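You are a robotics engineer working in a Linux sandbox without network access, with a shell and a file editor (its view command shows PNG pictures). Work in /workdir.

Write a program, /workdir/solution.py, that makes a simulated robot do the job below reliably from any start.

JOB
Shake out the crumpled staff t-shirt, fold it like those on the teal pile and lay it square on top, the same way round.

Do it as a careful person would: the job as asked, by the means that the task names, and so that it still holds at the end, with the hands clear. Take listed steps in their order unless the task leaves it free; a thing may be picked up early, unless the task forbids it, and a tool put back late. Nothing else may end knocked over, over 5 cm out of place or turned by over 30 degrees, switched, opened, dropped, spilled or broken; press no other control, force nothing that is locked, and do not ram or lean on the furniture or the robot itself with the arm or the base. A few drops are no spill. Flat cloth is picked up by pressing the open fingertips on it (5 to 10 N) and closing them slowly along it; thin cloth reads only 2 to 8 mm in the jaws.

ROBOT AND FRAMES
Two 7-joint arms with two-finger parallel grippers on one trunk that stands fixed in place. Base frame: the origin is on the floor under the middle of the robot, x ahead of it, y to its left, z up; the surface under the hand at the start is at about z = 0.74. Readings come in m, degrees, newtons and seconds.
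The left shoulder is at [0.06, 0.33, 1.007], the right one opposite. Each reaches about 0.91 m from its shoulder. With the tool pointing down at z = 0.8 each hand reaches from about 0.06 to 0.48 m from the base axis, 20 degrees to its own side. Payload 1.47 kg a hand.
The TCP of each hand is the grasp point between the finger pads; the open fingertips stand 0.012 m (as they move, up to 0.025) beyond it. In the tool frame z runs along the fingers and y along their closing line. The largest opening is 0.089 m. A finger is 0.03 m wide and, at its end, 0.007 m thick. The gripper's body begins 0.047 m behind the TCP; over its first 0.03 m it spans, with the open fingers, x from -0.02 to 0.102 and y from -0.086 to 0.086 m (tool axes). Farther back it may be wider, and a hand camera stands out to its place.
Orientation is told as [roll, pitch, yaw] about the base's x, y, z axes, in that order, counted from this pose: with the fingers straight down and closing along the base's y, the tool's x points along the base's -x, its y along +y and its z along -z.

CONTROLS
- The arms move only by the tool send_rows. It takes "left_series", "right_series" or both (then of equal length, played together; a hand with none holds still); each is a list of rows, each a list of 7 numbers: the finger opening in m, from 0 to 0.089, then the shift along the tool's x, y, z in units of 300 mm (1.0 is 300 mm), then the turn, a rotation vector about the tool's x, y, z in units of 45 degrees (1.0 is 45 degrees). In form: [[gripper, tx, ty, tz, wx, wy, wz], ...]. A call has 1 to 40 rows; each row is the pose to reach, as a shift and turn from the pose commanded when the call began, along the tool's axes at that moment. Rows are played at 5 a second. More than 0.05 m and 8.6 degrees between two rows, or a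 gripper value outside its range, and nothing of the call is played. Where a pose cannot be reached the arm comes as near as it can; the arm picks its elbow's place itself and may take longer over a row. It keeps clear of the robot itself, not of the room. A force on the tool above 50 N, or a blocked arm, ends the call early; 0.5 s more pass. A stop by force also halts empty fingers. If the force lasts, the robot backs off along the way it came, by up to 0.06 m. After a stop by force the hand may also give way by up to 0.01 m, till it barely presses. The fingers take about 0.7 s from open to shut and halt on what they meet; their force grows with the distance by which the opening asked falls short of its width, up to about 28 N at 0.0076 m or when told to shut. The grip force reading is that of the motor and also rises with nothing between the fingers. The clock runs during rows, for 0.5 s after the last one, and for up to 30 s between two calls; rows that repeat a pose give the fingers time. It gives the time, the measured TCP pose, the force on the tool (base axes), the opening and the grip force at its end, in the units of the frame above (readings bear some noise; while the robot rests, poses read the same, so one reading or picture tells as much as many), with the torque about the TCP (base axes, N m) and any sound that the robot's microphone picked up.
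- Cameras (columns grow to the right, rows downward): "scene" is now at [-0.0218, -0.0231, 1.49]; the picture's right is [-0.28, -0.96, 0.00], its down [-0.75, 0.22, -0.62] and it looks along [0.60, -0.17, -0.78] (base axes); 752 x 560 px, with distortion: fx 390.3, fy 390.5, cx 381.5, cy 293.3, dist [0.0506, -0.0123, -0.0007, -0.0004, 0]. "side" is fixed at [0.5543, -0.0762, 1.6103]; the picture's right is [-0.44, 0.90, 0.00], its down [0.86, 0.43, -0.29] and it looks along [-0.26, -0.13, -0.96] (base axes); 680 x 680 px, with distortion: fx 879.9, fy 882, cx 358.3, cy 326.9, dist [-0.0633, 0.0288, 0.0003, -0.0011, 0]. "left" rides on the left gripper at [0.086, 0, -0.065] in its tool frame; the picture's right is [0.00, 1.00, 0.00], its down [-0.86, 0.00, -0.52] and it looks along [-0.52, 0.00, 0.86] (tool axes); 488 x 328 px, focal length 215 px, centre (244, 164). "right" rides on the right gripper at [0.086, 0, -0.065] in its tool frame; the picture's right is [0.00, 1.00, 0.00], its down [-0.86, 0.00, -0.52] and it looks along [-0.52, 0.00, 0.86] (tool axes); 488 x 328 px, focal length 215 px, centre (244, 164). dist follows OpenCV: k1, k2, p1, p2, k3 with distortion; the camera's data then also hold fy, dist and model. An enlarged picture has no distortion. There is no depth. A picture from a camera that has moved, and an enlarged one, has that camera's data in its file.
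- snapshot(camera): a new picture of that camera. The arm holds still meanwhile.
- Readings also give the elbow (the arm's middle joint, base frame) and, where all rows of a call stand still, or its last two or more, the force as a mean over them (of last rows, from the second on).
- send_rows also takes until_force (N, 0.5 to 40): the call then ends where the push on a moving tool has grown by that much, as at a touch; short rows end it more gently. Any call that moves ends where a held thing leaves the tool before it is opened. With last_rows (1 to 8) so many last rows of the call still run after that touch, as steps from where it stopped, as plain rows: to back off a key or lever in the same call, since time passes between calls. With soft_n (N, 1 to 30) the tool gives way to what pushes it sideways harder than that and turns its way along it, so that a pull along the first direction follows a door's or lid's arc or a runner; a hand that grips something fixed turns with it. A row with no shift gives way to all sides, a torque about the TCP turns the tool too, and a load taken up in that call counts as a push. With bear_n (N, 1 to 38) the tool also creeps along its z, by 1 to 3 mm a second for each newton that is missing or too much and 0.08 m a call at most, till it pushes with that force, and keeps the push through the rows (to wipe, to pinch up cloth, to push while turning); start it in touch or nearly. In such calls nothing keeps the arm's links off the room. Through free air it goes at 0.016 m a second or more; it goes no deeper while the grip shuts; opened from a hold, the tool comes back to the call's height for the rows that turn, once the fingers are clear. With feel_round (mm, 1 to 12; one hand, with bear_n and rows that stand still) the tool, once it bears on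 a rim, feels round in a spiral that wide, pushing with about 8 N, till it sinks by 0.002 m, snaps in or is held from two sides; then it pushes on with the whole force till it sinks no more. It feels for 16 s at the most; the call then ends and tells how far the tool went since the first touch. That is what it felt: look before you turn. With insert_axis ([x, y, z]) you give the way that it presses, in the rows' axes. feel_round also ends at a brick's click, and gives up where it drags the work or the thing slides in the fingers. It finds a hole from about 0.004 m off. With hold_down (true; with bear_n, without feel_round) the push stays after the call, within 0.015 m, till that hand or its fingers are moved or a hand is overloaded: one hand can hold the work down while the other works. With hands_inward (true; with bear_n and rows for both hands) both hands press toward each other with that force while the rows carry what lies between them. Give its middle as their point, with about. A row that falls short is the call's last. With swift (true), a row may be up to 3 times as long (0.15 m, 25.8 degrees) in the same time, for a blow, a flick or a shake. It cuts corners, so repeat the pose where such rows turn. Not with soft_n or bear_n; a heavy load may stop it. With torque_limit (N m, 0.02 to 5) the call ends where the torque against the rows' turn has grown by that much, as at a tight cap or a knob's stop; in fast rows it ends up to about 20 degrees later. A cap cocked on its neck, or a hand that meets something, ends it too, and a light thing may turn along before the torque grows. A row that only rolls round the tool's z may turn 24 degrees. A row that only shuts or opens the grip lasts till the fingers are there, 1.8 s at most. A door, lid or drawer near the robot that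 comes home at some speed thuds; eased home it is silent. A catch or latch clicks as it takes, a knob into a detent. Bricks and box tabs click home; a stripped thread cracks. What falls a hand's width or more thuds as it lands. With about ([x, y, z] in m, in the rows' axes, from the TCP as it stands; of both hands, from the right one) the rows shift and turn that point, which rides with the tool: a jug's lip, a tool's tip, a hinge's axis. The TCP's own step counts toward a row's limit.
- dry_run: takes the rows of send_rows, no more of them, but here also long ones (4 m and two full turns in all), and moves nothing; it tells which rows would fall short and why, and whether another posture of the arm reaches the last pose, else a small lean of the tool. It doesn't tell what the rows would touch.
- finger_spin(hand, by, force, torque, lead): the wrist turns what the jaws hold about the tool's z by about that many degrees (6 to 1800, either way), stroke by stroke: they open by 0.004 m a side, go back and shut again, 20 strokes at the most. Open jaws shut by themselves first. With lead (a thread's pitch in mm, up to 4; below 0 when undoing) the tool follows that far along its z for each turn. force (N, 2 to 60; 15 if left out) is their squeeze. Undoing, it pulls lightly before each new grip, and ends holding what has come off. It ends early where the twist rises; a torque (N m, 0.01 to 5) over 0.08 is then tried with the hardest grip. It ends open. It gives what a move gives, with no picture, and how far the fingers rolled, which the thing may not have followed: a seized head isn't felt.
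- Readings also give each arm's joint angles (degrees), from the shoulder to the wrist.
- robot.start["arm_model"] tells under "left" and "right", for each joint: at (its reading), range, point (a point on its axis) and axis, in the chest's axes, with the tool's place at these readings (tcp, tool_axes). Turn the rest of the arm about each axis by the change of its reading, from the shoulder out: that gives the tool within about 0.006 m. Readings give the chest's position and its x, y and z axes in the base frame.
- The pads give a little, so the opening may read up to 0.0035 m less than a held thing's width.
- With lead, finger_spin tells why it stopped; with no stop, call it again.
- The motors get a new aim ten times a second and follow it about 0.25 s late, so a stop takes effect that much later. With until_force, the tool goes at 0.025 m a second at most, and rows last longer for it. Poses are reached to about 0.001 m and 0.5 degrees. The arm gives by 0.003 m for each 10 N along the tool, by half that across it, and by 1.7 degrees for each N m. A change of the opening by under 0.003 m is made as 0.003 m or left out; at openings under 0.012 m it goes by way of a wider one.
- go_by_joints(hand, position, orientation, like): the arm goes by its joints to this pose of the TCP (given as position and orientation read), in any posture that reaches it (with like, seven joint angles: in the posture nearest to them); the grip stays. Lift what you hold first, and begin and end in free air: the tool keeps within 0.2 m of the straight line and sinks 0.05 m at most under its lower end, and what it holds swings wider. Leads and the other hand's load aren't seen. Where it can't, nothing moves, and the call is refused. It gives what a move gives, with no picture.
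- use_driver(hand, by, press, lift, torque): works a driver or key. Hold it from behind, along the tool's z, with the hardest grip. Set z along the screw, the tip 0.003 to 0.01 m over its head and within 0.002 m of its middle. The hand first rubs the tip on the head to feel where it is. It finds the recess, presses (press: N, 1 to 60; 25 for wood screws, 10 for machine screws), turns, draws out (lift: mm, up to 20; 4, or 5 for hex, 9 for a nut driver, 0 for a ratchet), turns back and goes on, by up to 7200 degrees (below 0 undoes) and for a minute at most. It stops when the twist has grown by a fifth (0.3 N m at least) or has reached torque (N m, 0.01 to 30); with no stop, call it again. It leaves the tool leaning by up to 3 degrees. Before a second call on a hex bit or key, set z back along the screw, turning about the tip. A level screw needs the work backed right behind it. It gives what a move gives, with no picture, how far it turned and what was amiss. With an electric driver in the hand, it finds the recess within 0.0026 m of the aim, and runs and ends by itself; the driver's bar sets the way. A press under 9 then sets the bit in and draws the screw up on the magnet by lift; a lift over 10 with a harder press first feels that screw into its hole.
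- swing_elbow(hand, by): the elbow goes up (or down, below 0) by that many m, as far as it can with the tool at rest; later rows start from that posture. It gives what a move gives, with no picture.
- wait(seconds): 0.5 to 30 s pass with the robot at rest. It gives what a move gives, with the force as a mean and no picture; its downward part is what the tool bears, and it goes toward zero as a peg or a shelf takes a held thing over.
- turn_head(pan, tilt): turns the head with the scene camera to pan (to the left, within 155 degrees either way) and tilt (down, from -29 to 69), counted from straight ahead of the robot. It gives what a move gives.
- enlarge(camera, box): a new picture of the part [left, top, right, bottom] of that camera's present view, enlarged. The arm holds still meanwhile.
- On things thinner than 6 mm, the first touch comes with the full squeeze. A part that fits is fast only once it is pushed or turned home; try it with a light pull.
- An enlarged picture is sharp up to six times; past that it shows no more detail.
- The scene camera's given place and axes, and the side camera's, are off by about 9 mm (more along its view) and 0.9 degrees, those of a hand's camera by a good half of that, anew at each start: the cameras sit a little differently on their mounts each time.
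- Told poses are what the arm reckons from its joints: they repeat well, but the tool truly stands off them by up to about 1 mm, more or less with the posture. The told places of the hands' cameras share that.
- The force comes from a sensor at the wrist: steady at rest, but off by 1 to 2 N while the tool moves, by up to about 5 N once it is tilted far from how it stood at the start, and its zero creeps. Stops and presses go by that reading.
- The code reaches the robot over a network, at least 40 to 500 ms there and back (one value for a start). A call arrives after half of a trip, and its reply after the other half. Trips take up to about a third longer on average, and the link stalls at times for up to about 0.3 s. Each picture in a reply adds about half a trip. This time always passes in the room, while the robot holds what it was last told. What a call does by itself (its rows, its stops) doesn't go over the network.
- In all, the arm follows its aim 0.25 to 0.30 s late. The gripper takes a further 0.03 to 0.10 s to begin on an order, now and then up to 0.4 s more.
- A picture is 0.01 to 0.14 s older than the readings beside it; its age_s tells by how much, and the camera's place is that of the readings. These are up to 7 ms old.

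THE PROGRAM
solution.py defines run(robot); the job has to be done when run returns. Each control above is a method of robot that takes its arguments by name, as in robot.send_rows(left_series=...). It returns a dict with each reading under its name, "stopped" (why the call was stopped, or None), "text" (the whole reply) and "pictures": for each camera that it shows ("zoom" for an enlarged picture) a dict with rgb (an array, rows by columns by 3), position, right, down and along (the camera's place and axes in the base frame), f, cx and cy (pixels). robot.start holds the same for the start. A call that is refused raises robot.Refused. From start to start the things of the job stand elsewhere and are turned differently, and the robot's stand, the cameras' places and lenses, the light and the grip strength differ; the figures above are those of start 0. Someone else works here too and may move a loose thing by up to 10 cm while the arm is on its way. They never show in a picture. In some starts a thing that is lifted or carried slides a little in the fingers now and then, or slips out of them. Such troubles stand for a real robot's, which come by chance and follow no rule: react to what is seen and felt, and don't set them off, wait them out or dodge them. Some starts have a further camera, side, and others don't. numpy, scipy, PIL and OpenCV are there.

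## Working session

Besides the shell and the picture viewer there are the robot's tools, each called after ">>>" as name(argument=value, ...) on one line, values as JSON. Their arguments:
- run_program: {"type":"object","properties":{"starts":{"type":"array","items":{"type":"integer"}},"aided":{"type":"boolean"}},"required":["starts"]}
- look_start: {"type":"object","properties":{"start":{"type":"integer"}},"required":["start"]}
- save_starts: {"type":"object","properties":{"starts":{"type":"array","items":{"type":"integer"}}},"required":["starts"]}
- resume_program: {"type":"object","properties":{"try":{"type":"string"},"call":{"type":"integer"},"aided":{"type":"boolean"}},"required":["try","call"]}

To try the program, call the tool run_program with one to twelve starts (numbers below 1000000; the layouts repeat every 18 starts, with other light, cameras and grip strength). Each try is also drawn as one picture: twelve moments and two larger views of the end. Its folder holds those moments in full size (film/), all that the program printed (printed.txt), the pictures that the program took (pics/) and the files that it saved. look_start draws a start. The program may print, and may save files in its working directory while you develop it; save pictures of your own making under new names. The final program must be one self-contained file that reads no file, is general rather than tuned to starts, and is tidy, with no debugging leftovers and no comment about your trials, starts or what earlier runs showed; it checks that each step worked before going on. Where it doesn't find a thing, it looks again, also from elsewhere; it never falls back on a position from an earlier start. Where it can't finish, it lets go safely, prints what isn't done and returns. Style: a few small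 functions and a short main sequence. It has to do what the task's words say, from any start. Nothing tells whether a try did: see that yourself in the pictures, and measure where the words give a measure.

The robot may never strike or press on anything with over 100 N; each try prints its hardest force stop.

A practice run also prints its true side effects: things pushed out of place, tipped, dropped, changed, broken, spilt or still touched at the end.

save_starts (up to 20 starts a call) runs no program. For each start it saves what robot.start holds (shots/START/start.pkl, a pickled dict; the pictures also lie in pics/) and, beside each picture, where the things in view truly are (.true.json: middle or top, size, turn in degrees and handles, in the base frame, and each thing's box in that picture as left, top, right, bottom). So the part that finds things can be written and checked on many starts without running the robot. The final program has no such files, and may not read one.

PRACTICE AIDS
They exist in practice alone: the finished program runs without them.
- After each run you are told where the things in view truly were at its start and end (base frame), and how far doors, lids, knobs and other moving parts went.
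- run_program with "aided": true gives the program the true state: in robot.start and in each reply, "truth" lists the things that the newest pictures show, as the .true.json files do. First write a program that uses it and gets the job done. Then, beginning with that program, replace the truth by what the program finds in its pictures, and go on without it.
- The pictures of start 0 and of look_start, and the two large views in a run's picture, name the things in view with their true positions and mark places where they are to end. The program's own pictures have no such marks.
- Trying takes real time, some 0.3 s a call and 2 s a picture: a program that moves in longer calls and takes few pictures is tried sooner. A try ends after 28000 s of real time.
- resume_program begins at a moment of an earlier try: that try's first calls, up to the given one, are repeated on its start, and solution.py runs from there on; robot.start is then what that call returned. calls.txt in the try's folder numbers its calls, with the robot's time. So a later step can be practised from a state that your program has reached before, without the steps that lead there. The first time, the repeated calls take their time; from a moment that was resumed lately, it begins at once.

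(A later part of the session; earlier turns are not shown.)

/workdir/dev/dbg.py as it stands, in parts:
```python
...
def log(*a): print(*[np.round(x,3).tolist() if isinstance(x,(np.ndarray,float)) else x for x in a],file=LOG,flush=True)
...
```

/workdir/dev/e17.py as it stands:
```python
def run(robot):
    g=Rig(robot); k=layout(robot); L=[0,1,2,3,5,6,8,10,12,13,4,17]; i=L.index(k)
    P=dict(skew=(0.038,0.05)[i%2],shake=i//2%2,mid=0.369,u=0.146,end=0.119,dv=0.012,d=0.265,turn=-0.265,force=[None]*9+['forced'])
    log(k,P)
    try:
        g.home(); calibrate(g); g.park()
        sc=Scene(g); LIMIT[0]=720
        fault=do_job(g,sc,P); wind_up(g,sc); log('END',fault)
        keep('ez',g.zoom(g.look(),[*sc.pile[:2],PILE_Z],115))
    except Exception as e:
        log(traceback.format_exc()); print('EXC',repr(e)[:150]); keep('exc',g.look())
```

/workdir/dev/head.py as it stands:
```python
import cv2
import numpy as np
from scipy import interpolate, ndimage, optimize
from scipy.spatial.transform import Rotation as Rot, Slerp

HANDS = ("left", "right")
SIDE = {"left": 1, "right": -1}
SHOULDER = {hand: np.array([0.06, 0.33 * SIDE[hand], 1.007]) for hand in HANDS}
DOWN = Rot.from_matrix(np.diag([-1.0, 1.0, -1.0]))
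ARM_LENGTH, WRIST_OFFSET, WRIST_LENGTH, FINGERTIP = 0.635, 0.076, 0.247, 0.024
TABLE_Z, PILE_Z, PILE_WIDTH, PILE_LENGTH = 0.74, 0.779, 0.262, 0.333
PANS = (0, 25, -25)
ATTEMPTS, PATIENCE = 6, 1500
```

View /workdir/dev/m.png

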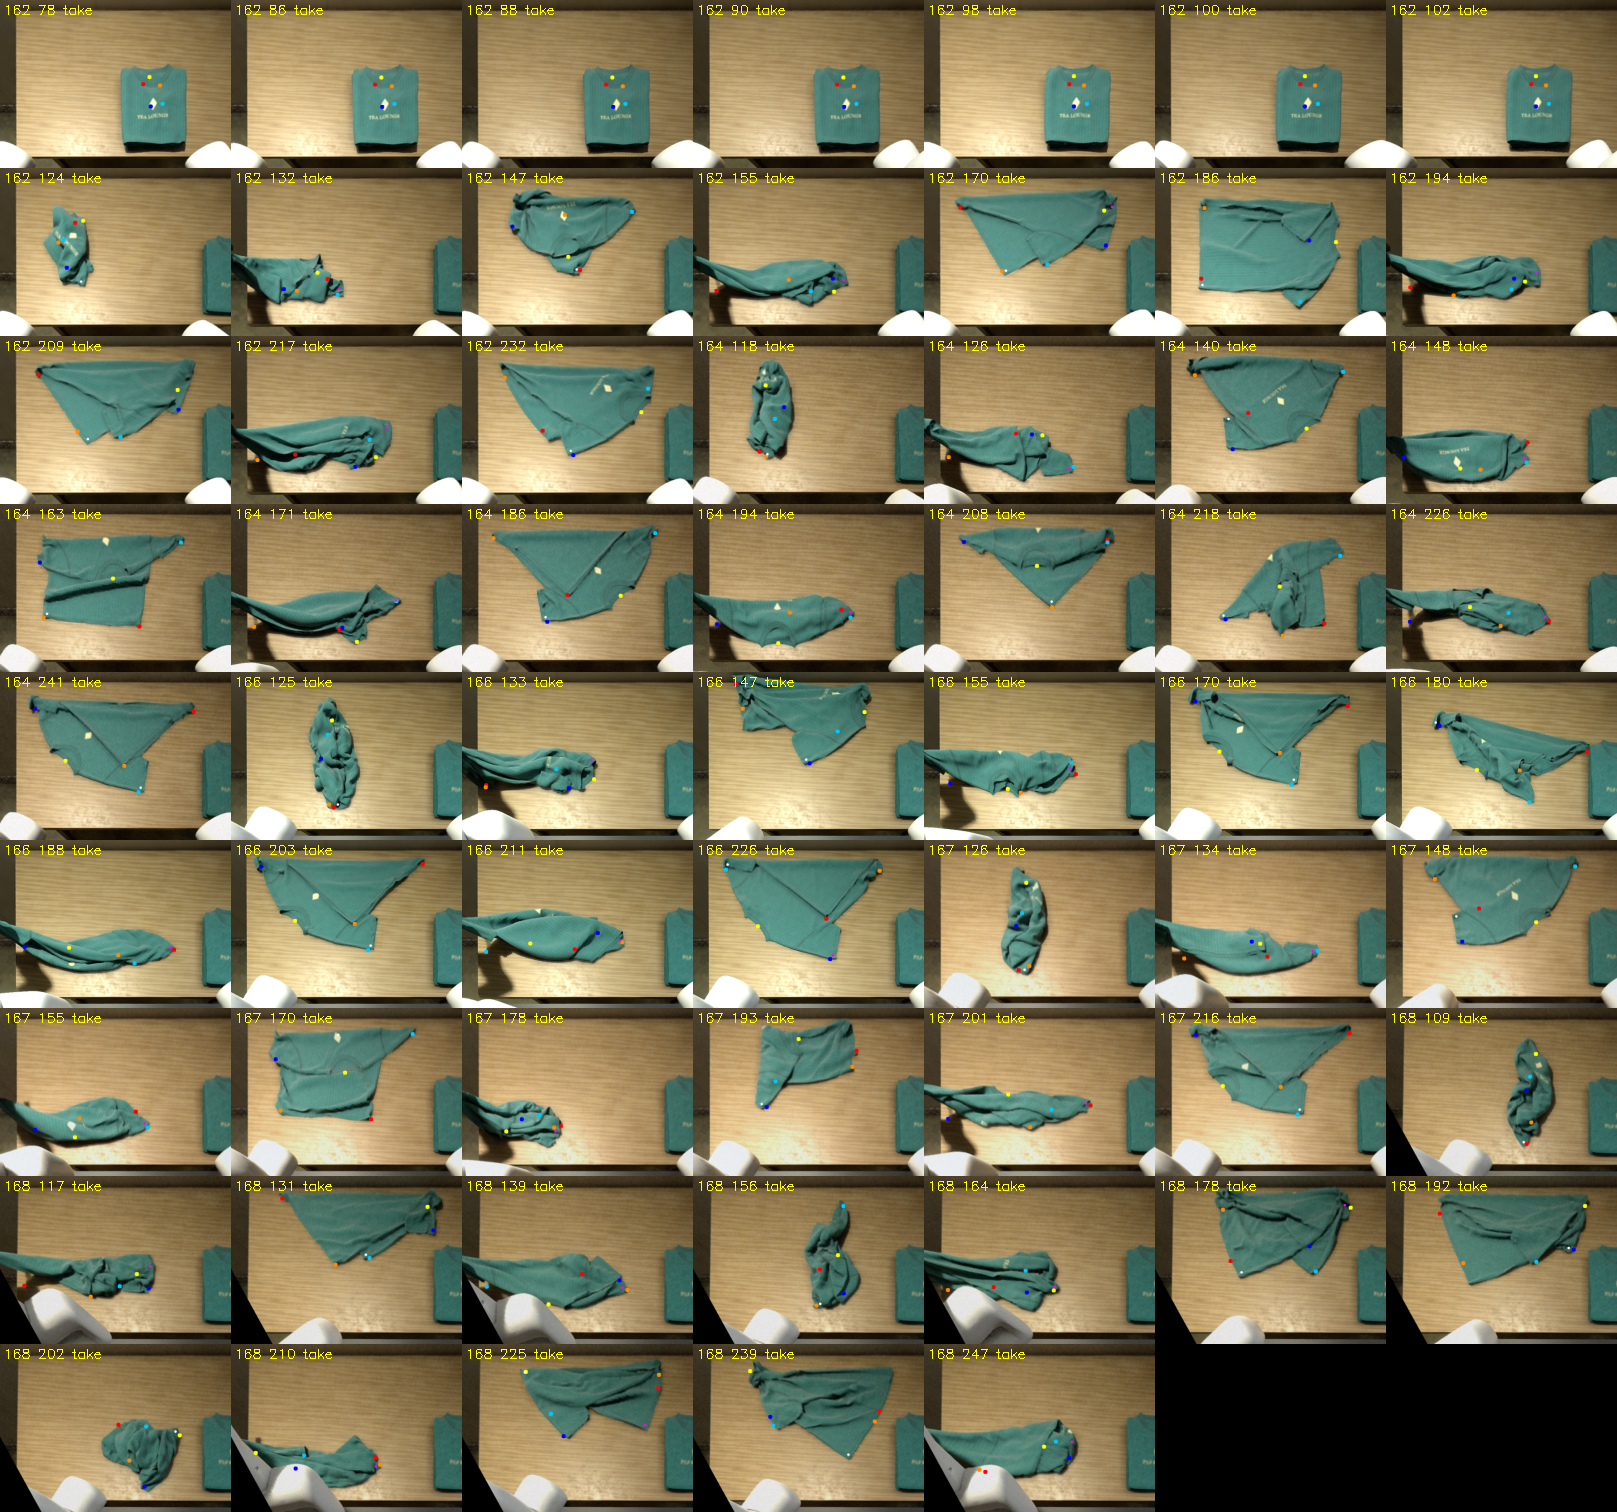

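```bash
cd /workdir && python3 - <<'E'
import re,glob
for d in sorted(glob.glob('runs/022_*')):
    L=[l for l in open(d+'/log.txt').read().split('\n') if ' send_rows ' in l or l.startswith('SETBACK') or l.startswith('missed')]
    for i,l in enumerate(L):
        if 'holds no cloth' in l or (l.startswith('missed') and 'left the tool' in l):
            print('==',d[-3:],l[:50])
            for m in L[i-4:i]:
                if 'send_rows' in m: print('   ',re.sub(r' r\d+ ',' ',m.split(' J [')[0]).replace('send_rows','')[:175])
E
```

```text
== 162 missed stopped in row 5 (left hand): the held thin
    76  224.9 | l [0.222, 0.6, 1.083] F[0.2, 0.7, -0.7] o0.06 | r [0.22, -0.6, 1.078] F[0.0, 0.3, -0.1] o0.06 
    79  230.9 | l [0.622, -0.061, 0.87] F[0.1, 0.7, -1.2] o0.0512 | r [0.22, -0.6, 1.078] F[-0.3, 0.2, -0.2] o0.06 
    81  238.2 | l [0.627, -0.066, 0.765] F[2.5, -1.2, 13.8] o0.0532 | r [0.22, -0.6, 1.078] F[-0.1, 0.1, 0.1] o0.06 
    82  240.6 | l [0.626, -0.065, 0.776] F[-3.0, 1.4, 7.1] o0.0325 | r [0.22, -0.6, 1.078] F[-0.1, 0.3, 0.1] o0.06 stopped in row 5 (left hand): the held thing left the tool; the 
== 164 SETBACK the left hand holds no cloth
    209  619.1 | l [0.52, -0.028, 0.873] F[-0.6, 0.2, -0.3] o0.0505 | r [0.222, -0.599, 1.083] F[-0.3, 0.1, -0.1] o0.0505 
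    211  624.8 | l [0.52, -0.029, 0.751] F[-0.4, 0.2, 0.0] o0.0505 | r [0.222, -0.599, 1.083] F[-0.5, 0.0, -0.4] o0.0505 
    212  632.6 | l [0.522, -0.031, 0.744] F[0.0, -0.6, 6.4] o0.0075 | r [0.222, -0.599, 1.083] F[-0.4, 0.0, -0.3] o0.0505 
    213  635.8 | l [0.434, -0.019, 1.251] F[0.2, 0.3, -0.6] o0.0 | r [0.222, -0.599, 1.083] F[-0.1, 0.4, -0.2] o0.0505 stopped in row 13 (left hand): the held thing left the tool;
== 166 SETBACK the left hand holds no cloth
    171  524.8 | l [0.428, 0.012, 0.872] F[0.5, 0.1, -0.7] o0.0508 | r [0.22, -0.602, 1.079] F[0.2, 0.4, 0.0] o0.0512 
    173  530.4 | l [0.429, 0.012, 0.751] F[0.4, 0.1, 0.0] o0.0508 | r [0.22, -0.602, 1.079] F[0.1, 0.6, 0.1] o0.0512 
    174  538.5 | l [0.431, 0.011, 0.743] F[0.7, -0.5, 7.4] o0.0071 | r [0.22, -0.602, 1.079] F[0.0, 0.5, 0.0] o0.0512 
    175  541.8 | l [0.426, 0.055, 1.185] F[0.7, -0.1, 0.2] o0.0 | r [0.22, -0.602, 1.079] F[0.0, 0.5, 0.1] o0.0512 stopped in row 11 (left hand): the held thing left the tool; the
== 168 SETBACK the right hand holds no cloth
    143  391.4 | l [0.422, 0.754, 0.9] F[-0.1, -0.3, -0.2] o0.0035 | r [0.405, 0.106, 0.743] F[-1.0, -0.2, 8.2] o0.0016 
    144  396.0 | l [0.42, 0.577, 1.339] F[-0.4, -0.7, -0.7] o0.0035 | r [0.421, -0.071, 1.335] F[0.1, 1.3, -0.3] o0.0016 
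    145  400.1 | l [0.42, 0.663, 1.341] F[-0.5, -3.1, -0.7] o0.0035 | r [0.42, -0.156, 1.34] F[0.5, 3.8, 0.2] o0.0016 
    146  401.1 | l [0.444, 0.66, 1.355] F[-1.4, 1.1, -0.7] o0.0035 | r [0.446, -0.148, 1.356] F[-0.1, 0.7, 1.2] o0.0 stopped in row 1 (right hand): the held thing left the tool; t
== 168 SETBACK the left hand holds no cloth
    193  544.2 | l [0.594, 0.001, 0.875] F[0.0, 0.0, -0.2] o0.0512 | r [0.221, -0.601, 1.078] F[0.1, -0.2, -0.1] o0.0512 
    195  548.3 | l [0.595, 0.001, 0.752] F[0.0, -0.2, 0.0] o0.0483 | r [0.221, -0.601, 1.078] F[0.2, 0.1, 0.0] o0.0512 
    196  555.7 | l [0.597, 0.001, 0.744] F[0.2, 1.0, 6.8] o0.0077 | r [0.221, -0.601, 1.078] F[0.3, 0.0, 0.1] o0.0512 
    197  560.8 | l [0.425, 0.128, 1.462] F[-0.4, 0.5, -0.7] o0.0 | r [0.221, -0.601, 1.078] F[0.3, -0.1, 0.0] o0.0512 stopped in row 22 (left hand): the held thing left the tool; 
== 172 SETBACK the right hand holds no cloth
    161  441.9 | l [0.421, 0.665, 0.901] F[0.2, -0.4, 0.1] o0.0043 | r [0.383, 0.221, 0.872] F[-0.3, -0.5, 0.3] o0.0383 
    163  448.1 | l [0.421, 0.665, 0.901] F[0.1, -0.7, 0.1] o0.0043 | r [0.381, 0.223, 0.752] F[-0.2, -0.7, 0.3] o0.0383 
    164  451.2 | l [0.421, 0.665, 0.901] F[-0.1, -0.6, 0.2] o0.0043 | r [0.384, 0.224, 0.745] F[1.2, -1.9, 8.0] o0.0013 
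    165  455.6 | l [0.422, 0.424, 1.339] F[0.2, 0.1, -1.0] o0.0043 | r [0.421, -0.023, 1.336] F[0.1, -0.2, 0.2] o0.0 stopped in row 17 (right hand): the held thing left the tool; 
== 174 SETBACK the left hand holds no cloth
    82  212.5 | l [0.738, -0.249, 0.816] F[0.4, -2.0, 0.4] o0.0508 | r [0.22, -0.599, 1.081] F[0.5, 0.1, 0.1] o0.0597 
    83  213.8 | l [0.742, -0.253, 0.81] F[0.4, -1.9, 0.3] o0.0508 | r [0.22, -0.599, 1.081] F[0.7, 0.0, -0.1] o0.0597 
    84  214.6 | l [0.742, -0.253, 0.81] F[0.1, -1.8, 0.3] o0.0508 | r [0.22, -0.599, 1.081] F[0.6, 0.0, 0.0] o0.0597 
    85  220.2 | l [0.528, 0.166, 1.448] F[0.2, -1.7, 0.3] o0.0 | r [0.22, -0.599, 1.081] F[0.6, 0.2, -0.1] o0.0597 
== 174 SETBACK the left hand holds no cloth
    97  244.7 | l [0.739, -0.25, 0.814] F[0.1, -1.5, 0.2] o0.0513 | r [0.22, -0.599, 1.081] F[0.3, 0.2, 0.0] o0.0597 
    98  246.0 | l [0.742, -0.252, 0.808] F[0.2, -1.6, 0.7] o0.0513 | r [0.22, -0.599, 1.081] F[0.5, 0.1, 0.5] o0.0597 
    99  246.8 | l [0.742, -0.253, 0.808] F[0.2, -1.7, 0.7] o0.0513 | r [0.22, -0.599, 1.081] F[0.1, 0.1, 0.2] o0.0597 
    100  251.6 | l [0.525, 0.168, 1.45] F[-0.5, -1.9, 0.5] o0.0 | r [0.22, -0.599, 1.081] F[0.2, 0.1, 0.3] o0.0597 
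== 174 SETBACK the left hand holds no cloth
    112  276.0 | l [0.737, -0.249, 0.813] F[0.1, -1.6, -0.7] o0.0513 | r [0.22, -0.599, 1.081] F[0.0, -0.1, 0.1] o0.0597 
    113  277.2 | l [0.742, -0.253, 0.809] F[0.1, -1.5, -0.2] o0.0513 | r [0.22, -0.599, 1.081] F[0.2, -0.3, 0.1] o0.0597 
    114  278.1 | l [0.742, -0.253, 0.808] F[0.2, -2.0, 0.1] o0.0513 | r [0.22, -0.599, 1.081] F[0.2, -0.3, 0.4] o0.0597 
    115  283.6 | l [0.528, 0.167, 1.448] F[-0.2, -1.8, 0.3] o0.0 | r [0.22, -0.599, 1.081] F[0.2, 0.2, 0.4] o0.0597 
== 174 SETBACK the left hand holds no cloth
    127  307.1 | l [0.737, -0.25, 0.815] F[-0.2, -1.8, 0.5] o0.0513 | r [0.22, -0.599, 1.081] F[0.3, -0.3, 0.2] o0.0597 
    128  308.3 | l [0.741, -0.254, 0.809] F[0.1, -1.9, 0.2] o0.0513 | r [0.22, -0.599, 1.081] F[0.6, 0.0, 0.2] o0.0597 
    129  309.4 | l [0.741, -0.254, 0.809] F[0.0, -2.0, 0.4] o0.0513 | r [0.22, -0.599, 1.081] F[0.5, -0.1, 0.3] o0.0597 
    130  315.0 | l [0.525, 0.166, 1.45] F[0.1, -2.0, -0.2] o0.0 | r [0.22, -0.599, 1.081] F[0.4, -0.3, 0.1] o0.0597 
== 174 SETBACK the left hand holds no cloth
    142  339.6 | l [0.739, -0.251, 0.815] F[0.0, -2.1, 0.4] o0.0513 | r [0.22, -0.599, 1.081] F[0.3, -0.4, 0.4] o0.0597 
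    143  340.9 | l [0.741, -0.253, 0.809] F[-0.1, -2.2, 0.3] o0.0513 | r [0.22, -0.599, 1.081] F[0.1, -0.1, 0.4] o0.0597 
    144  341.8 | l [0.742, -0.253, 0.809] F[-0.2, -2.0, 0.2] o0.0513 | r [0.22, -0.599, 1.081] F[0.4, -0.2, 0.4] o0.0597 
    145  347.2 | l [0.527, 0.167, 1.448] F[-0.5, -2.2, 0.3] o0.0 | r [0.22, -0.599, 1.081] F[0.3, -0.1, 0.2] o0.0597 
== 179 SETBACK the left hand holds no cloth
    80  210.0 | l [0.718, -0.106, 0.758] F[-0.7, -1.8, 5.2] o0.0539 | r [0.22, -0.599, 1.081] F[0.6, 0.0, -0.2] o0.0598 
    81  226.4 | l [0.723, -0.103, 0.755] F[1.2, 2.7, 7.6] o0.0385 | r [0.22, -0.599, 1.081] F[0.3, 0.1, -0.2] o0.0598 
    82  227.2 | l [0.723, -0.103, 0.755] F[1.2, 2.6, 7.6] o0.0385 | r [0.22, -0.599, 1.081] F[0.2, 0.2, -0.2] o0.0598 
    83  231.6 | l [0.497, 0.147, 1.409] F[-1.0, 0.1, -0.2] o0.0 | r [0.22, -0.599, 1.081] F[0.1, 0.2, -0.5] o0.0598 stopped in row 19 (left hand): the held thing left the tool; th
```

```bash
cd /workdir && cat /tmp/w/ds.py /tmp/w/ft.py
```

```text
exec(open('/workdir/dev/lib.py').read())
D=[]
for d in sorted(glob.glob('/workdir/runs/01[2-9]_*')+glob.glob('/workdir/runs/02*_*')):
    if not glob.glob(d+'/log.txt'): continue
    L=open(d+'/log.txt').read().split('\n'); sc=[l for l in L if l.startswith('scene')]
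    if not sc: continue
    pile=eval(re.findall(r'\[.*?\]',sc[0])[0])
    for f in sorted(glob.glob(d+'/k???_lay.pkl')):
        n=int(f.split('/')[-1][1:4]); i=[j for j,l in enumerate(L) if l.startswith(f'{n} snapshot')][0]
        T=re.findall(r'TRUE (\[\[.*?\]\]) (\[.*?\])',' '.join(L[i:i+4]))
        held=None
        for l in L[i::-1]:
            m=re.findall(r'\| ([lr]) (\[.*?\]) F(\[.*?\]) o([\d.]+)',l)
            if len(m)==2 and all(float(x[3])<0.02 for x in m): held={h:np.array(eval(x[1]))[:2] for h,x in zip(HANDS,m)}; break
        if not T or held is None: continue
        pic=kload(f); mask=blobs((tint(top_view(pic,0.744))>0.06)&(MAP_Y>pile[1]+0.15),0.005)[0]
        D.append(dict(name=d.split('/')[-1].replace('_start','/')+f':{n}',f=f,held=held,mask=mask,true=np.array(eval(T[0][0]))[:,:2],neck=np.array(eval(T[0][1]))[:2]))
pickle.dump(D,open('/tmp/w/ds.pkl','wb')); print(len(D))
N=['h1','h2','cD','cL']
for e in D:
    hs=[]
    for h in HANDS:
        k=np.linalg.norm(e['true']-e['held'][h],axis=1); hs.append('+'.join(N[j] for j in np.flatnonzero(k<0.11)) or '?')
    if hs==['cL','cD']: continue
    P=places(e['mask']); line=np.r_[e['held']['left'],heading(e['held']['left']-e['held']['right'])+90]
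    print(e['name'],hs,'span %.3f'%np.linalg.norm(e['held']['left']-e['held']['right']),'depth %.3f'%in_frame(line,P)[:,1].max(),'area %.3f'%(len(P)*CELL**2),[[round((np.linalg.norm(P-e['held'][h],axis=1)<r).sum()*CELL**2/r/r*2*57.3) for h in HANDS] for r in (0.25,0.35)])
exec(open('/workdir/dev/lib.py').read())
D=pickle.load(open('/tmp/w/ds.pkl','rb')); N=['h1','h2','cD','cL']
def pointed(mask,radius,avoid=()):
    inner=ndimage.distance_transform_edt(mask)*CELL>radius
    out=ndimage.distance_transform_edt(~inner)[mask]*CELL-radius
    points=places(mask)
    for p in avoid: out[np.linalg.norm(points-p,axis=1)<0.22]=0
    return points[np.argmax(out)],out.max()
ims=[]
for e in D:
    hs=[]
    for h in HANDS:
        k=np.linalg.norm(e['true']-e['held'][h],axis=1); hs.append('+'.join(N[j] for j in np.flatnonzero(k<0.11)) or '?')
    if hs==['cL','cD']: continue
    pic=kload(e['f']); v=top_view(pic,0.744); im=v.astype(np.uint8); dots(im,e['true'][:2],(255,0,0),4); dots(im,e['true'][2:3],(0,0,255),4); dots(im,e['true'][3:],(0,200,255),4)
    t,o=pointed(e['mask'],0.07,e['held'].values()); dots(im,t,(255,255,255),6)
    mask=e['mask']; red, green = v[..., 0] / np.median(v[..., 0][mask]), tint(v)
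    printed = ndimage.binary_erosion(mask, iterations=12) & (green < 0.5 * np.median(green[mask])) & (red > 1.5)
    ims.append(crop(im,(e['held']['left']+e['held']['right'])/2-(0.2,0),1.0,0.65,'%.3f  %.2f %.2f s%.2f p%d'%(o,*[np.linalg.norm(t-e['held'][h]) for h in HANDS],np.linalg.norm(e['held']['left']-e['held']['right']),printed.sum()),0.6))
sheet(ims,6)
```

```bash
cd /workdir; ls; wc -l dev/head.py dev/see.py dev/rig.py dev/steps.py dev/dbg.py dev/e17.py; cat dev/mk.sh
```

```text
__pycache__
dev
pics
runs
shots
solution.py
start0
   13 dev/head.py
  205 dev/see.py
  191 dev/rig.py
  440 dev/steps.py
   28 dev/dbg.py
   11 dev/e17.py
  888 total
#!/bin/bash
cd /workdir; cat "$@" > /workdir/solution.py; python3 -m py_compile solution.py; date
```

```bash
cd /workdir; cat dev/head.py dev/see.py
```

```text
import cv2
import numpy as np
from scipy import interpolate, ndimage, optimize
from scipy.spatial.transform import Rotation as Rot, Slerp

HANDS = ("left", "right")
SIDE = {"left": 1, "right": -1}
SHOULDER = {hand: np.array([0.06, 0.33 * SIDE[hand], 1.007]) for hand in HANDS}
DOWN = Rot.from_matrix(np.diag([-1.0, 1.0, -1.0]))
ARM_LENGTH, WRIST_OFFSET, WRIST_LENGTH, FINGERTIP = 0.635, 0.076, 0.247, 0.024
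TABLE_Z, PILE_Z, PILE_WIDTH, PILE_LENGTH = 0.74, 0.779, 0.262, 0.333
PANS = (0, 25, -25)
ATTEMPTS, PATIENCE = 6, 1500

# ---------------------------------------------------------------- seeing
CELL = 0.002
MAP_X, MAP_Y = np.meshgrid(np.arange(0.1, 1.15, CELL), np.arange(-0.95, 0.95, CELL), indexing="ij")
HALF_OUTLINE = np.array([(0, 0.017), (0.04, 0.013), (0.076, 0.0), (0.096, 0.023), (0.203, 0.061),
                         (0.367, 0.178), (0.285, 0.305), (0.239, 0.284), (0.239, 0.695)])


def project(pic, points):
    d = np.asarray(points) - pic["position"]
    depth = np.maximum(d @ pic["along"], 1e-3)
    x, y = d @ pic["right"] / depth, d @ pic["down"] / depth
    if pic.get("dist") is not None:
        k1, k2, p1, p2, k3 = pic["dist"]
        r2 = np.minimum(x * x + y * y, 3)
        k = 1 + r2 * (k1 + r2 * (k2 + r2 * k3))
        x, y = x * k + 2 * p1 * x * y + p2 * (r2 + 2 * x * x), y * k + 2 * p2 * x * y + p1 * (r2 + 2 * y * y)
    return np.stack([pic["f"] * x + pic["cx"], pic.get("fy", pic["f"]) * y + pic["cy"]], -1)


def corrected(pic, error):
    axes = np.stack([pic["right"], pic["down"], pic["along"]], 1)
    right, down, along = (axes @ Rot.from_rotvec(error[3:]).as_matrix()).T
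    return dict(pic, position=pic["position"] + axes @ error[:3], right=right, down=down, along=along)


def top_view(pic, z):
    uv = project(pic, np.stack([MAP_X, MAP_Y, np.full_like(MAP_X, z)], -1)).astype(np.float32)
    return cv2.remap(np.ascontiguousarray(pic["rgb"]), uv, None, cv2.INTER_LINEAR).astype(np.float32)


def tint(rgb):
    rgb = cv2.GaussianBlur(rgb.astype(np.float32), (0, 0), 0.8)
    return (rgb[..., 1] - rgb[..., 0]) / (rgb[..., 1] + rgb[..., 0] + 20)


def places(mask):
    return np.stack([MAP_X[mask], MAP_Y[mask]], 1)


def sample(image, points):
    points = np.asarray(points)
    index = [(points[..., 0] - MAP_X[0, 0]) / CELL, (points[..., 1] - MAP_Y[0, 0]) / CELL]
    return ndimage.map_coordinates(image, np.reshape(index, (2, -1)), float, order=1, mode="nearest").reshape(points.shape[:-1])


def signed_distance(mask):
    return (ndimage.distance_transform_edt(~mask) - ndimage.distance_transform_edt(mask) + mask - 0.5) * CELL


def blobs(mask, least):
    labels, n = ndimage.label(ndimage.binary_opening(mask, iterations=1))
    sizes = np.bincount(labels.ravel())[1:] * CELL ** 2
    return [ndimage.binary_fill_holes(labels == i + 1) for i in np.argsort(-sizes) if sizes[i] > least]


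def unit(degrees):
    return np.stack([np.cos(np.radians(degrees)), np.sin(np.radians(degrees))], -1)


def heading(v):
    return np.degrees(np.arctan2(v[1], v[0]))


def on_table(frame, uv):
    """frame = (x, y, heading of v); u points 90 degrees to the left of v."""
    frame, uv = np.asarray(frame), np.asarray(uv, float)
    return frame[..., :2] + uv[..., :1] * unit(frame[..., 2] + 90) + uv[..., 1:] * unit(frame[..., 2])


def in_frame(frame, points):
    return (points - frame[:2]) @ np.stack([unit(frame[2] + 90), unit(frame[2])], 1)


def outline():
    """Points round the flat shirt, 5 mm apart, and their outward normals."""
    corners = np.vstack([HALF_OUTLINE, HALF_OUTLINE[::-1] * (-1, 1)])
    points, normals = [], []
    for a, b in zip(corners, corners[1:]):
        length = np.linalg.norm(b - a)
        for share in np.arange(0.0025, length, 0.005) / length:
            points.append(a + share * (b - a))
            normals.append(unit(heading(b - a) - 90))
    return np.array(points), np.array(normals)


EDGE, NORMAL = outline()
U, V = EDGE.T


def edge_gaps(distance, frames, part):
    """How far each point of a part of the outline lies from a like-facing edge of the cloth."""
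    frames = np.asarray(frames)[..., None, :]
    on, inside, outside = (sample(distance, on_table(frames, EDGE[part] + out * NORMAL[part])) - out for out in (0, -0.02, 0.02))
    return abs(on) + 0.3 * np.maximum(inside, 0) + 0.3 * np.maximum(-outside, 0)


def refine(distance, frame, part):
    def miss(step):
        return np.r_[np.minimum(edge_gaps(distance, frame + step * (1, 1, 100), part), 0.025), 0.1 * step]
    def slope(step):
        return np.stack([miss(step + e) - miss(step - e) for e in 0.0005 * np.eye(3)], 1) / 0.001
    fit = optimize.least_squares(miss, np.zeros(3), slope, loss="cauchy", f_scale=0.005, x_scale=0.01, max_nfev=20)
    return frame + fit.x * (1, 1, 100)


def fit_part(mask, anchor, part, headings):
    """The frame, with a point of the outline on the cloth's edge, in which a part of the outline fits best."""
    distance = signed_distance(mask)
    rim = places(mask & ~ndimage.binary_erosion(mask))
    rim = rim[np.unique(np.round(rim / 0.008), axis=0, return_index=True)[1]]
    frames = np.array([(*(point - anchor * unit(turn)), turn) for point in rim for turn in headings])
    rough = np.minimum(edge_gaps(distance, frames, np.flatnonzero(part)[::4]), 0.02).mean(1)
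    fits = [refine(distance, frame, part) for frame in frames[np.argsort(rough)[:30]]]
    gaps = np.minimum(edge_gaps(distance, fits, part), 0.03).mean(1)
    return fits[np.argmin(gaps)], gaps.min()


def run_of(mask, start, direction):
    """How far a mask reaches from a point in a direction."""
    steps = np.arange(0, 0.7, 0.0005)
    return steps[np.argmin(sample(mask, start + steps[:, None] * unit(direction)) > 0.5)]


def table_edges(pic, inside):
    """Near, far and left edge of the table top round a point on it."""
    view = top_view(pic, TABLE_Z)
    bare = ndimage.binary_erosion(tint(view) < 0.04, iterations=5) & view.any(2)
    light = np.where(bare, np.log(view.sum(2) + 30), np.nan)
    i, j = ((inside - (MAP_X[0, 0], MAP_Y[0, 0])) / CELL).astype(int)

    def run_length(strip):
        fall = np.ma.median(np.ma.masked_invalid(strip[:-6] - strip[6:]), axis=1).filled(0)
        return CELL * (np.argmax(fall > 0.5 * fall.max()) + 5)
    across = light[:, j - 150:j + 150]
    near, far = inside[0] - run_length(across[i::-1]), inside[0] + run_length(across[i:])
    along = light[(MAP_X[:, 0] > near + 0.1) & (MAP_X[:, 0] < far - 0.1), j:]
    return near, far, inside[1] + run_length(along.T)


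def side_of(mask, middle, direction, half):
    """Distance from a point to the straight side of a mask that faces a direction, and the way it truly faces."""
    across = np.linspace(-half, half, 16)
    reach = np.array([run_of(mask, middle + offset * unit(direction + 90), direction) for offset in across])
    return np.median(reach), direction - np.degrees(np.arctan(np.median(reach[8:] - reach[:8]) / (across[8] - across[0])))


def pile_top(pic, frame):
    """Frame (v toward the robot) of the pile's top, from its far and right edges, and the length that shows."""
    mask = ndimage.binary_fill_holes(tint(top_view(pic, PILE_Z)) > 0.06)
    shrink = (pic["position"][2] - PILE_Z) / (pic["position"][2] - TABLE_Z)
    for _ in range(3):
        sides = [side_of(mask, frame[:2], frame[2] + turn, half) for turn, half in ((90, 0.12), (180, 0.09), (0, 0.09))]
        edges = np.array([1, -1, 1]) * [reach for reach, _ in sides]
        foot = (edges - (1 - shrink) * in_frame(frame, pic["position"][:2])[[0, 1, 1]]) / shrink
        right, far, near = np.where(abs(foot) < abs(edges), foot, edges)
        frame = np.r_[on_table(frame, (right - PILE_WIDTH / 2, far + PILE_LENGTH / 2)), sides[0][1] - 90]
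    return frame, near - far


def print_cells(view, mask):
    """Where the shirt shows its print, and how bright its cells are."""
    red, green = view[..., 0] / np.median(view[..., 0][mask]), tint(view)
    return ndimage.binary_erosion(mask, iterations=12) & (green < 0.5 * np.median(green[mask])) & (red > 1.5), red


def print_frame(view, mask):
    """Frame of the shirt's print, with the origin in its diamond and v toward the lettering; None if it doesn't show."""
    printed, red = print_cells(view, mask)
    depth = ndimage.distance_transform_edt(printed) * CELL
    if depth.max() < 0.008:
        return None
    centre = places(depth > 0.6 * depth.max()).mean(0)
    lettering = [(u, v) for u in np.arange(-0.066, 0.067, CELL) for v in np.arange(-0.004, 0.005, CELL)]
    frames = np.array([(*(centre + gap * unit(turn)), turn) for gap in np.arange(0.044, 0.066, CELL) for turn in np.arange(150, 210, 0.5)])
    return np.r_[centre, frames[np.argmax(sample(np.minimum(red, 2), on_table(frames[:, None], lettering)).mean(1)), 2]]


def finger_offset(pic, tcp, axes, opening):
    """Where the fingertips are seen in an enlarged picture, less where they should be, in pixels; and how clearly."""
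    tip = 0.012 - 0.042 + np.sqrt(0.055 ** 2 - (opening / 2 - 0.009) ** 2) - 0.001
    grey = np.log(cv2.GaussianBlur(pic["rgb"].astype(np.float32).mean(2), (0, 0), 1) + 25)
    shapes = []
    for length in (0.02, 0.035):
        shape = np.zeros(grey.shape, np.uint8)
        for side in (1, -1):
            box = [(x, side * (opening / 2 + y), tip - z) for x in (-0.015, 0.015) for y in (0, 0.007) for z in (0, length)]
            cv2.fillConvexPoly(shape, cv2.convexHull(np.round(project(pic, tcp + box @ axes.T)).astype(np.int32)), 1)
        shapes.append(shape)
    disc = cv2.getStructuringElement(cv2.MORPH_ELLIPSE, (11, 11))
    outside = (cv2.dilate(shapes[0], disc) > shapes[1]).astype(np.float32)
    inside = (shapes[0] > cv2.erode(shapes[1], disc)).astype(np.float32)
    x, y, w, h = cv2.boundingRect((outside + inside).astype(np.uint8))
    kernel = (outside / outside.sum() - inside / inside.sum())[y:y + h, x:x + w]
    _, contrast, _, at = cv2.minMaxLoc(cv2.matchTemplate(grey, kernel, cv2.TM_CCORR))
    return np.subtract(at, (x, y)), contrast


def camera_error(sightings):
    """Shift and turn of the head camera on its mount, from (picture, point, pixel) triples."""
    def miss(error):
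        off = [(project(corrected(pic, error), point) - pixel) / pic["f"] / 0.0015 for pic, point, pixel in sightings]
        return np.r_[np.ravel(off), error / [0.009, 0.009, 0.015, 0.016, 0.016, 0.016]]
    fit = optimize.least_squares(miss, np.zeros(6), loss="soft_l1", x_scale=0.01)
    return fit.x, abs(fit.fun[:-6]).max()
```

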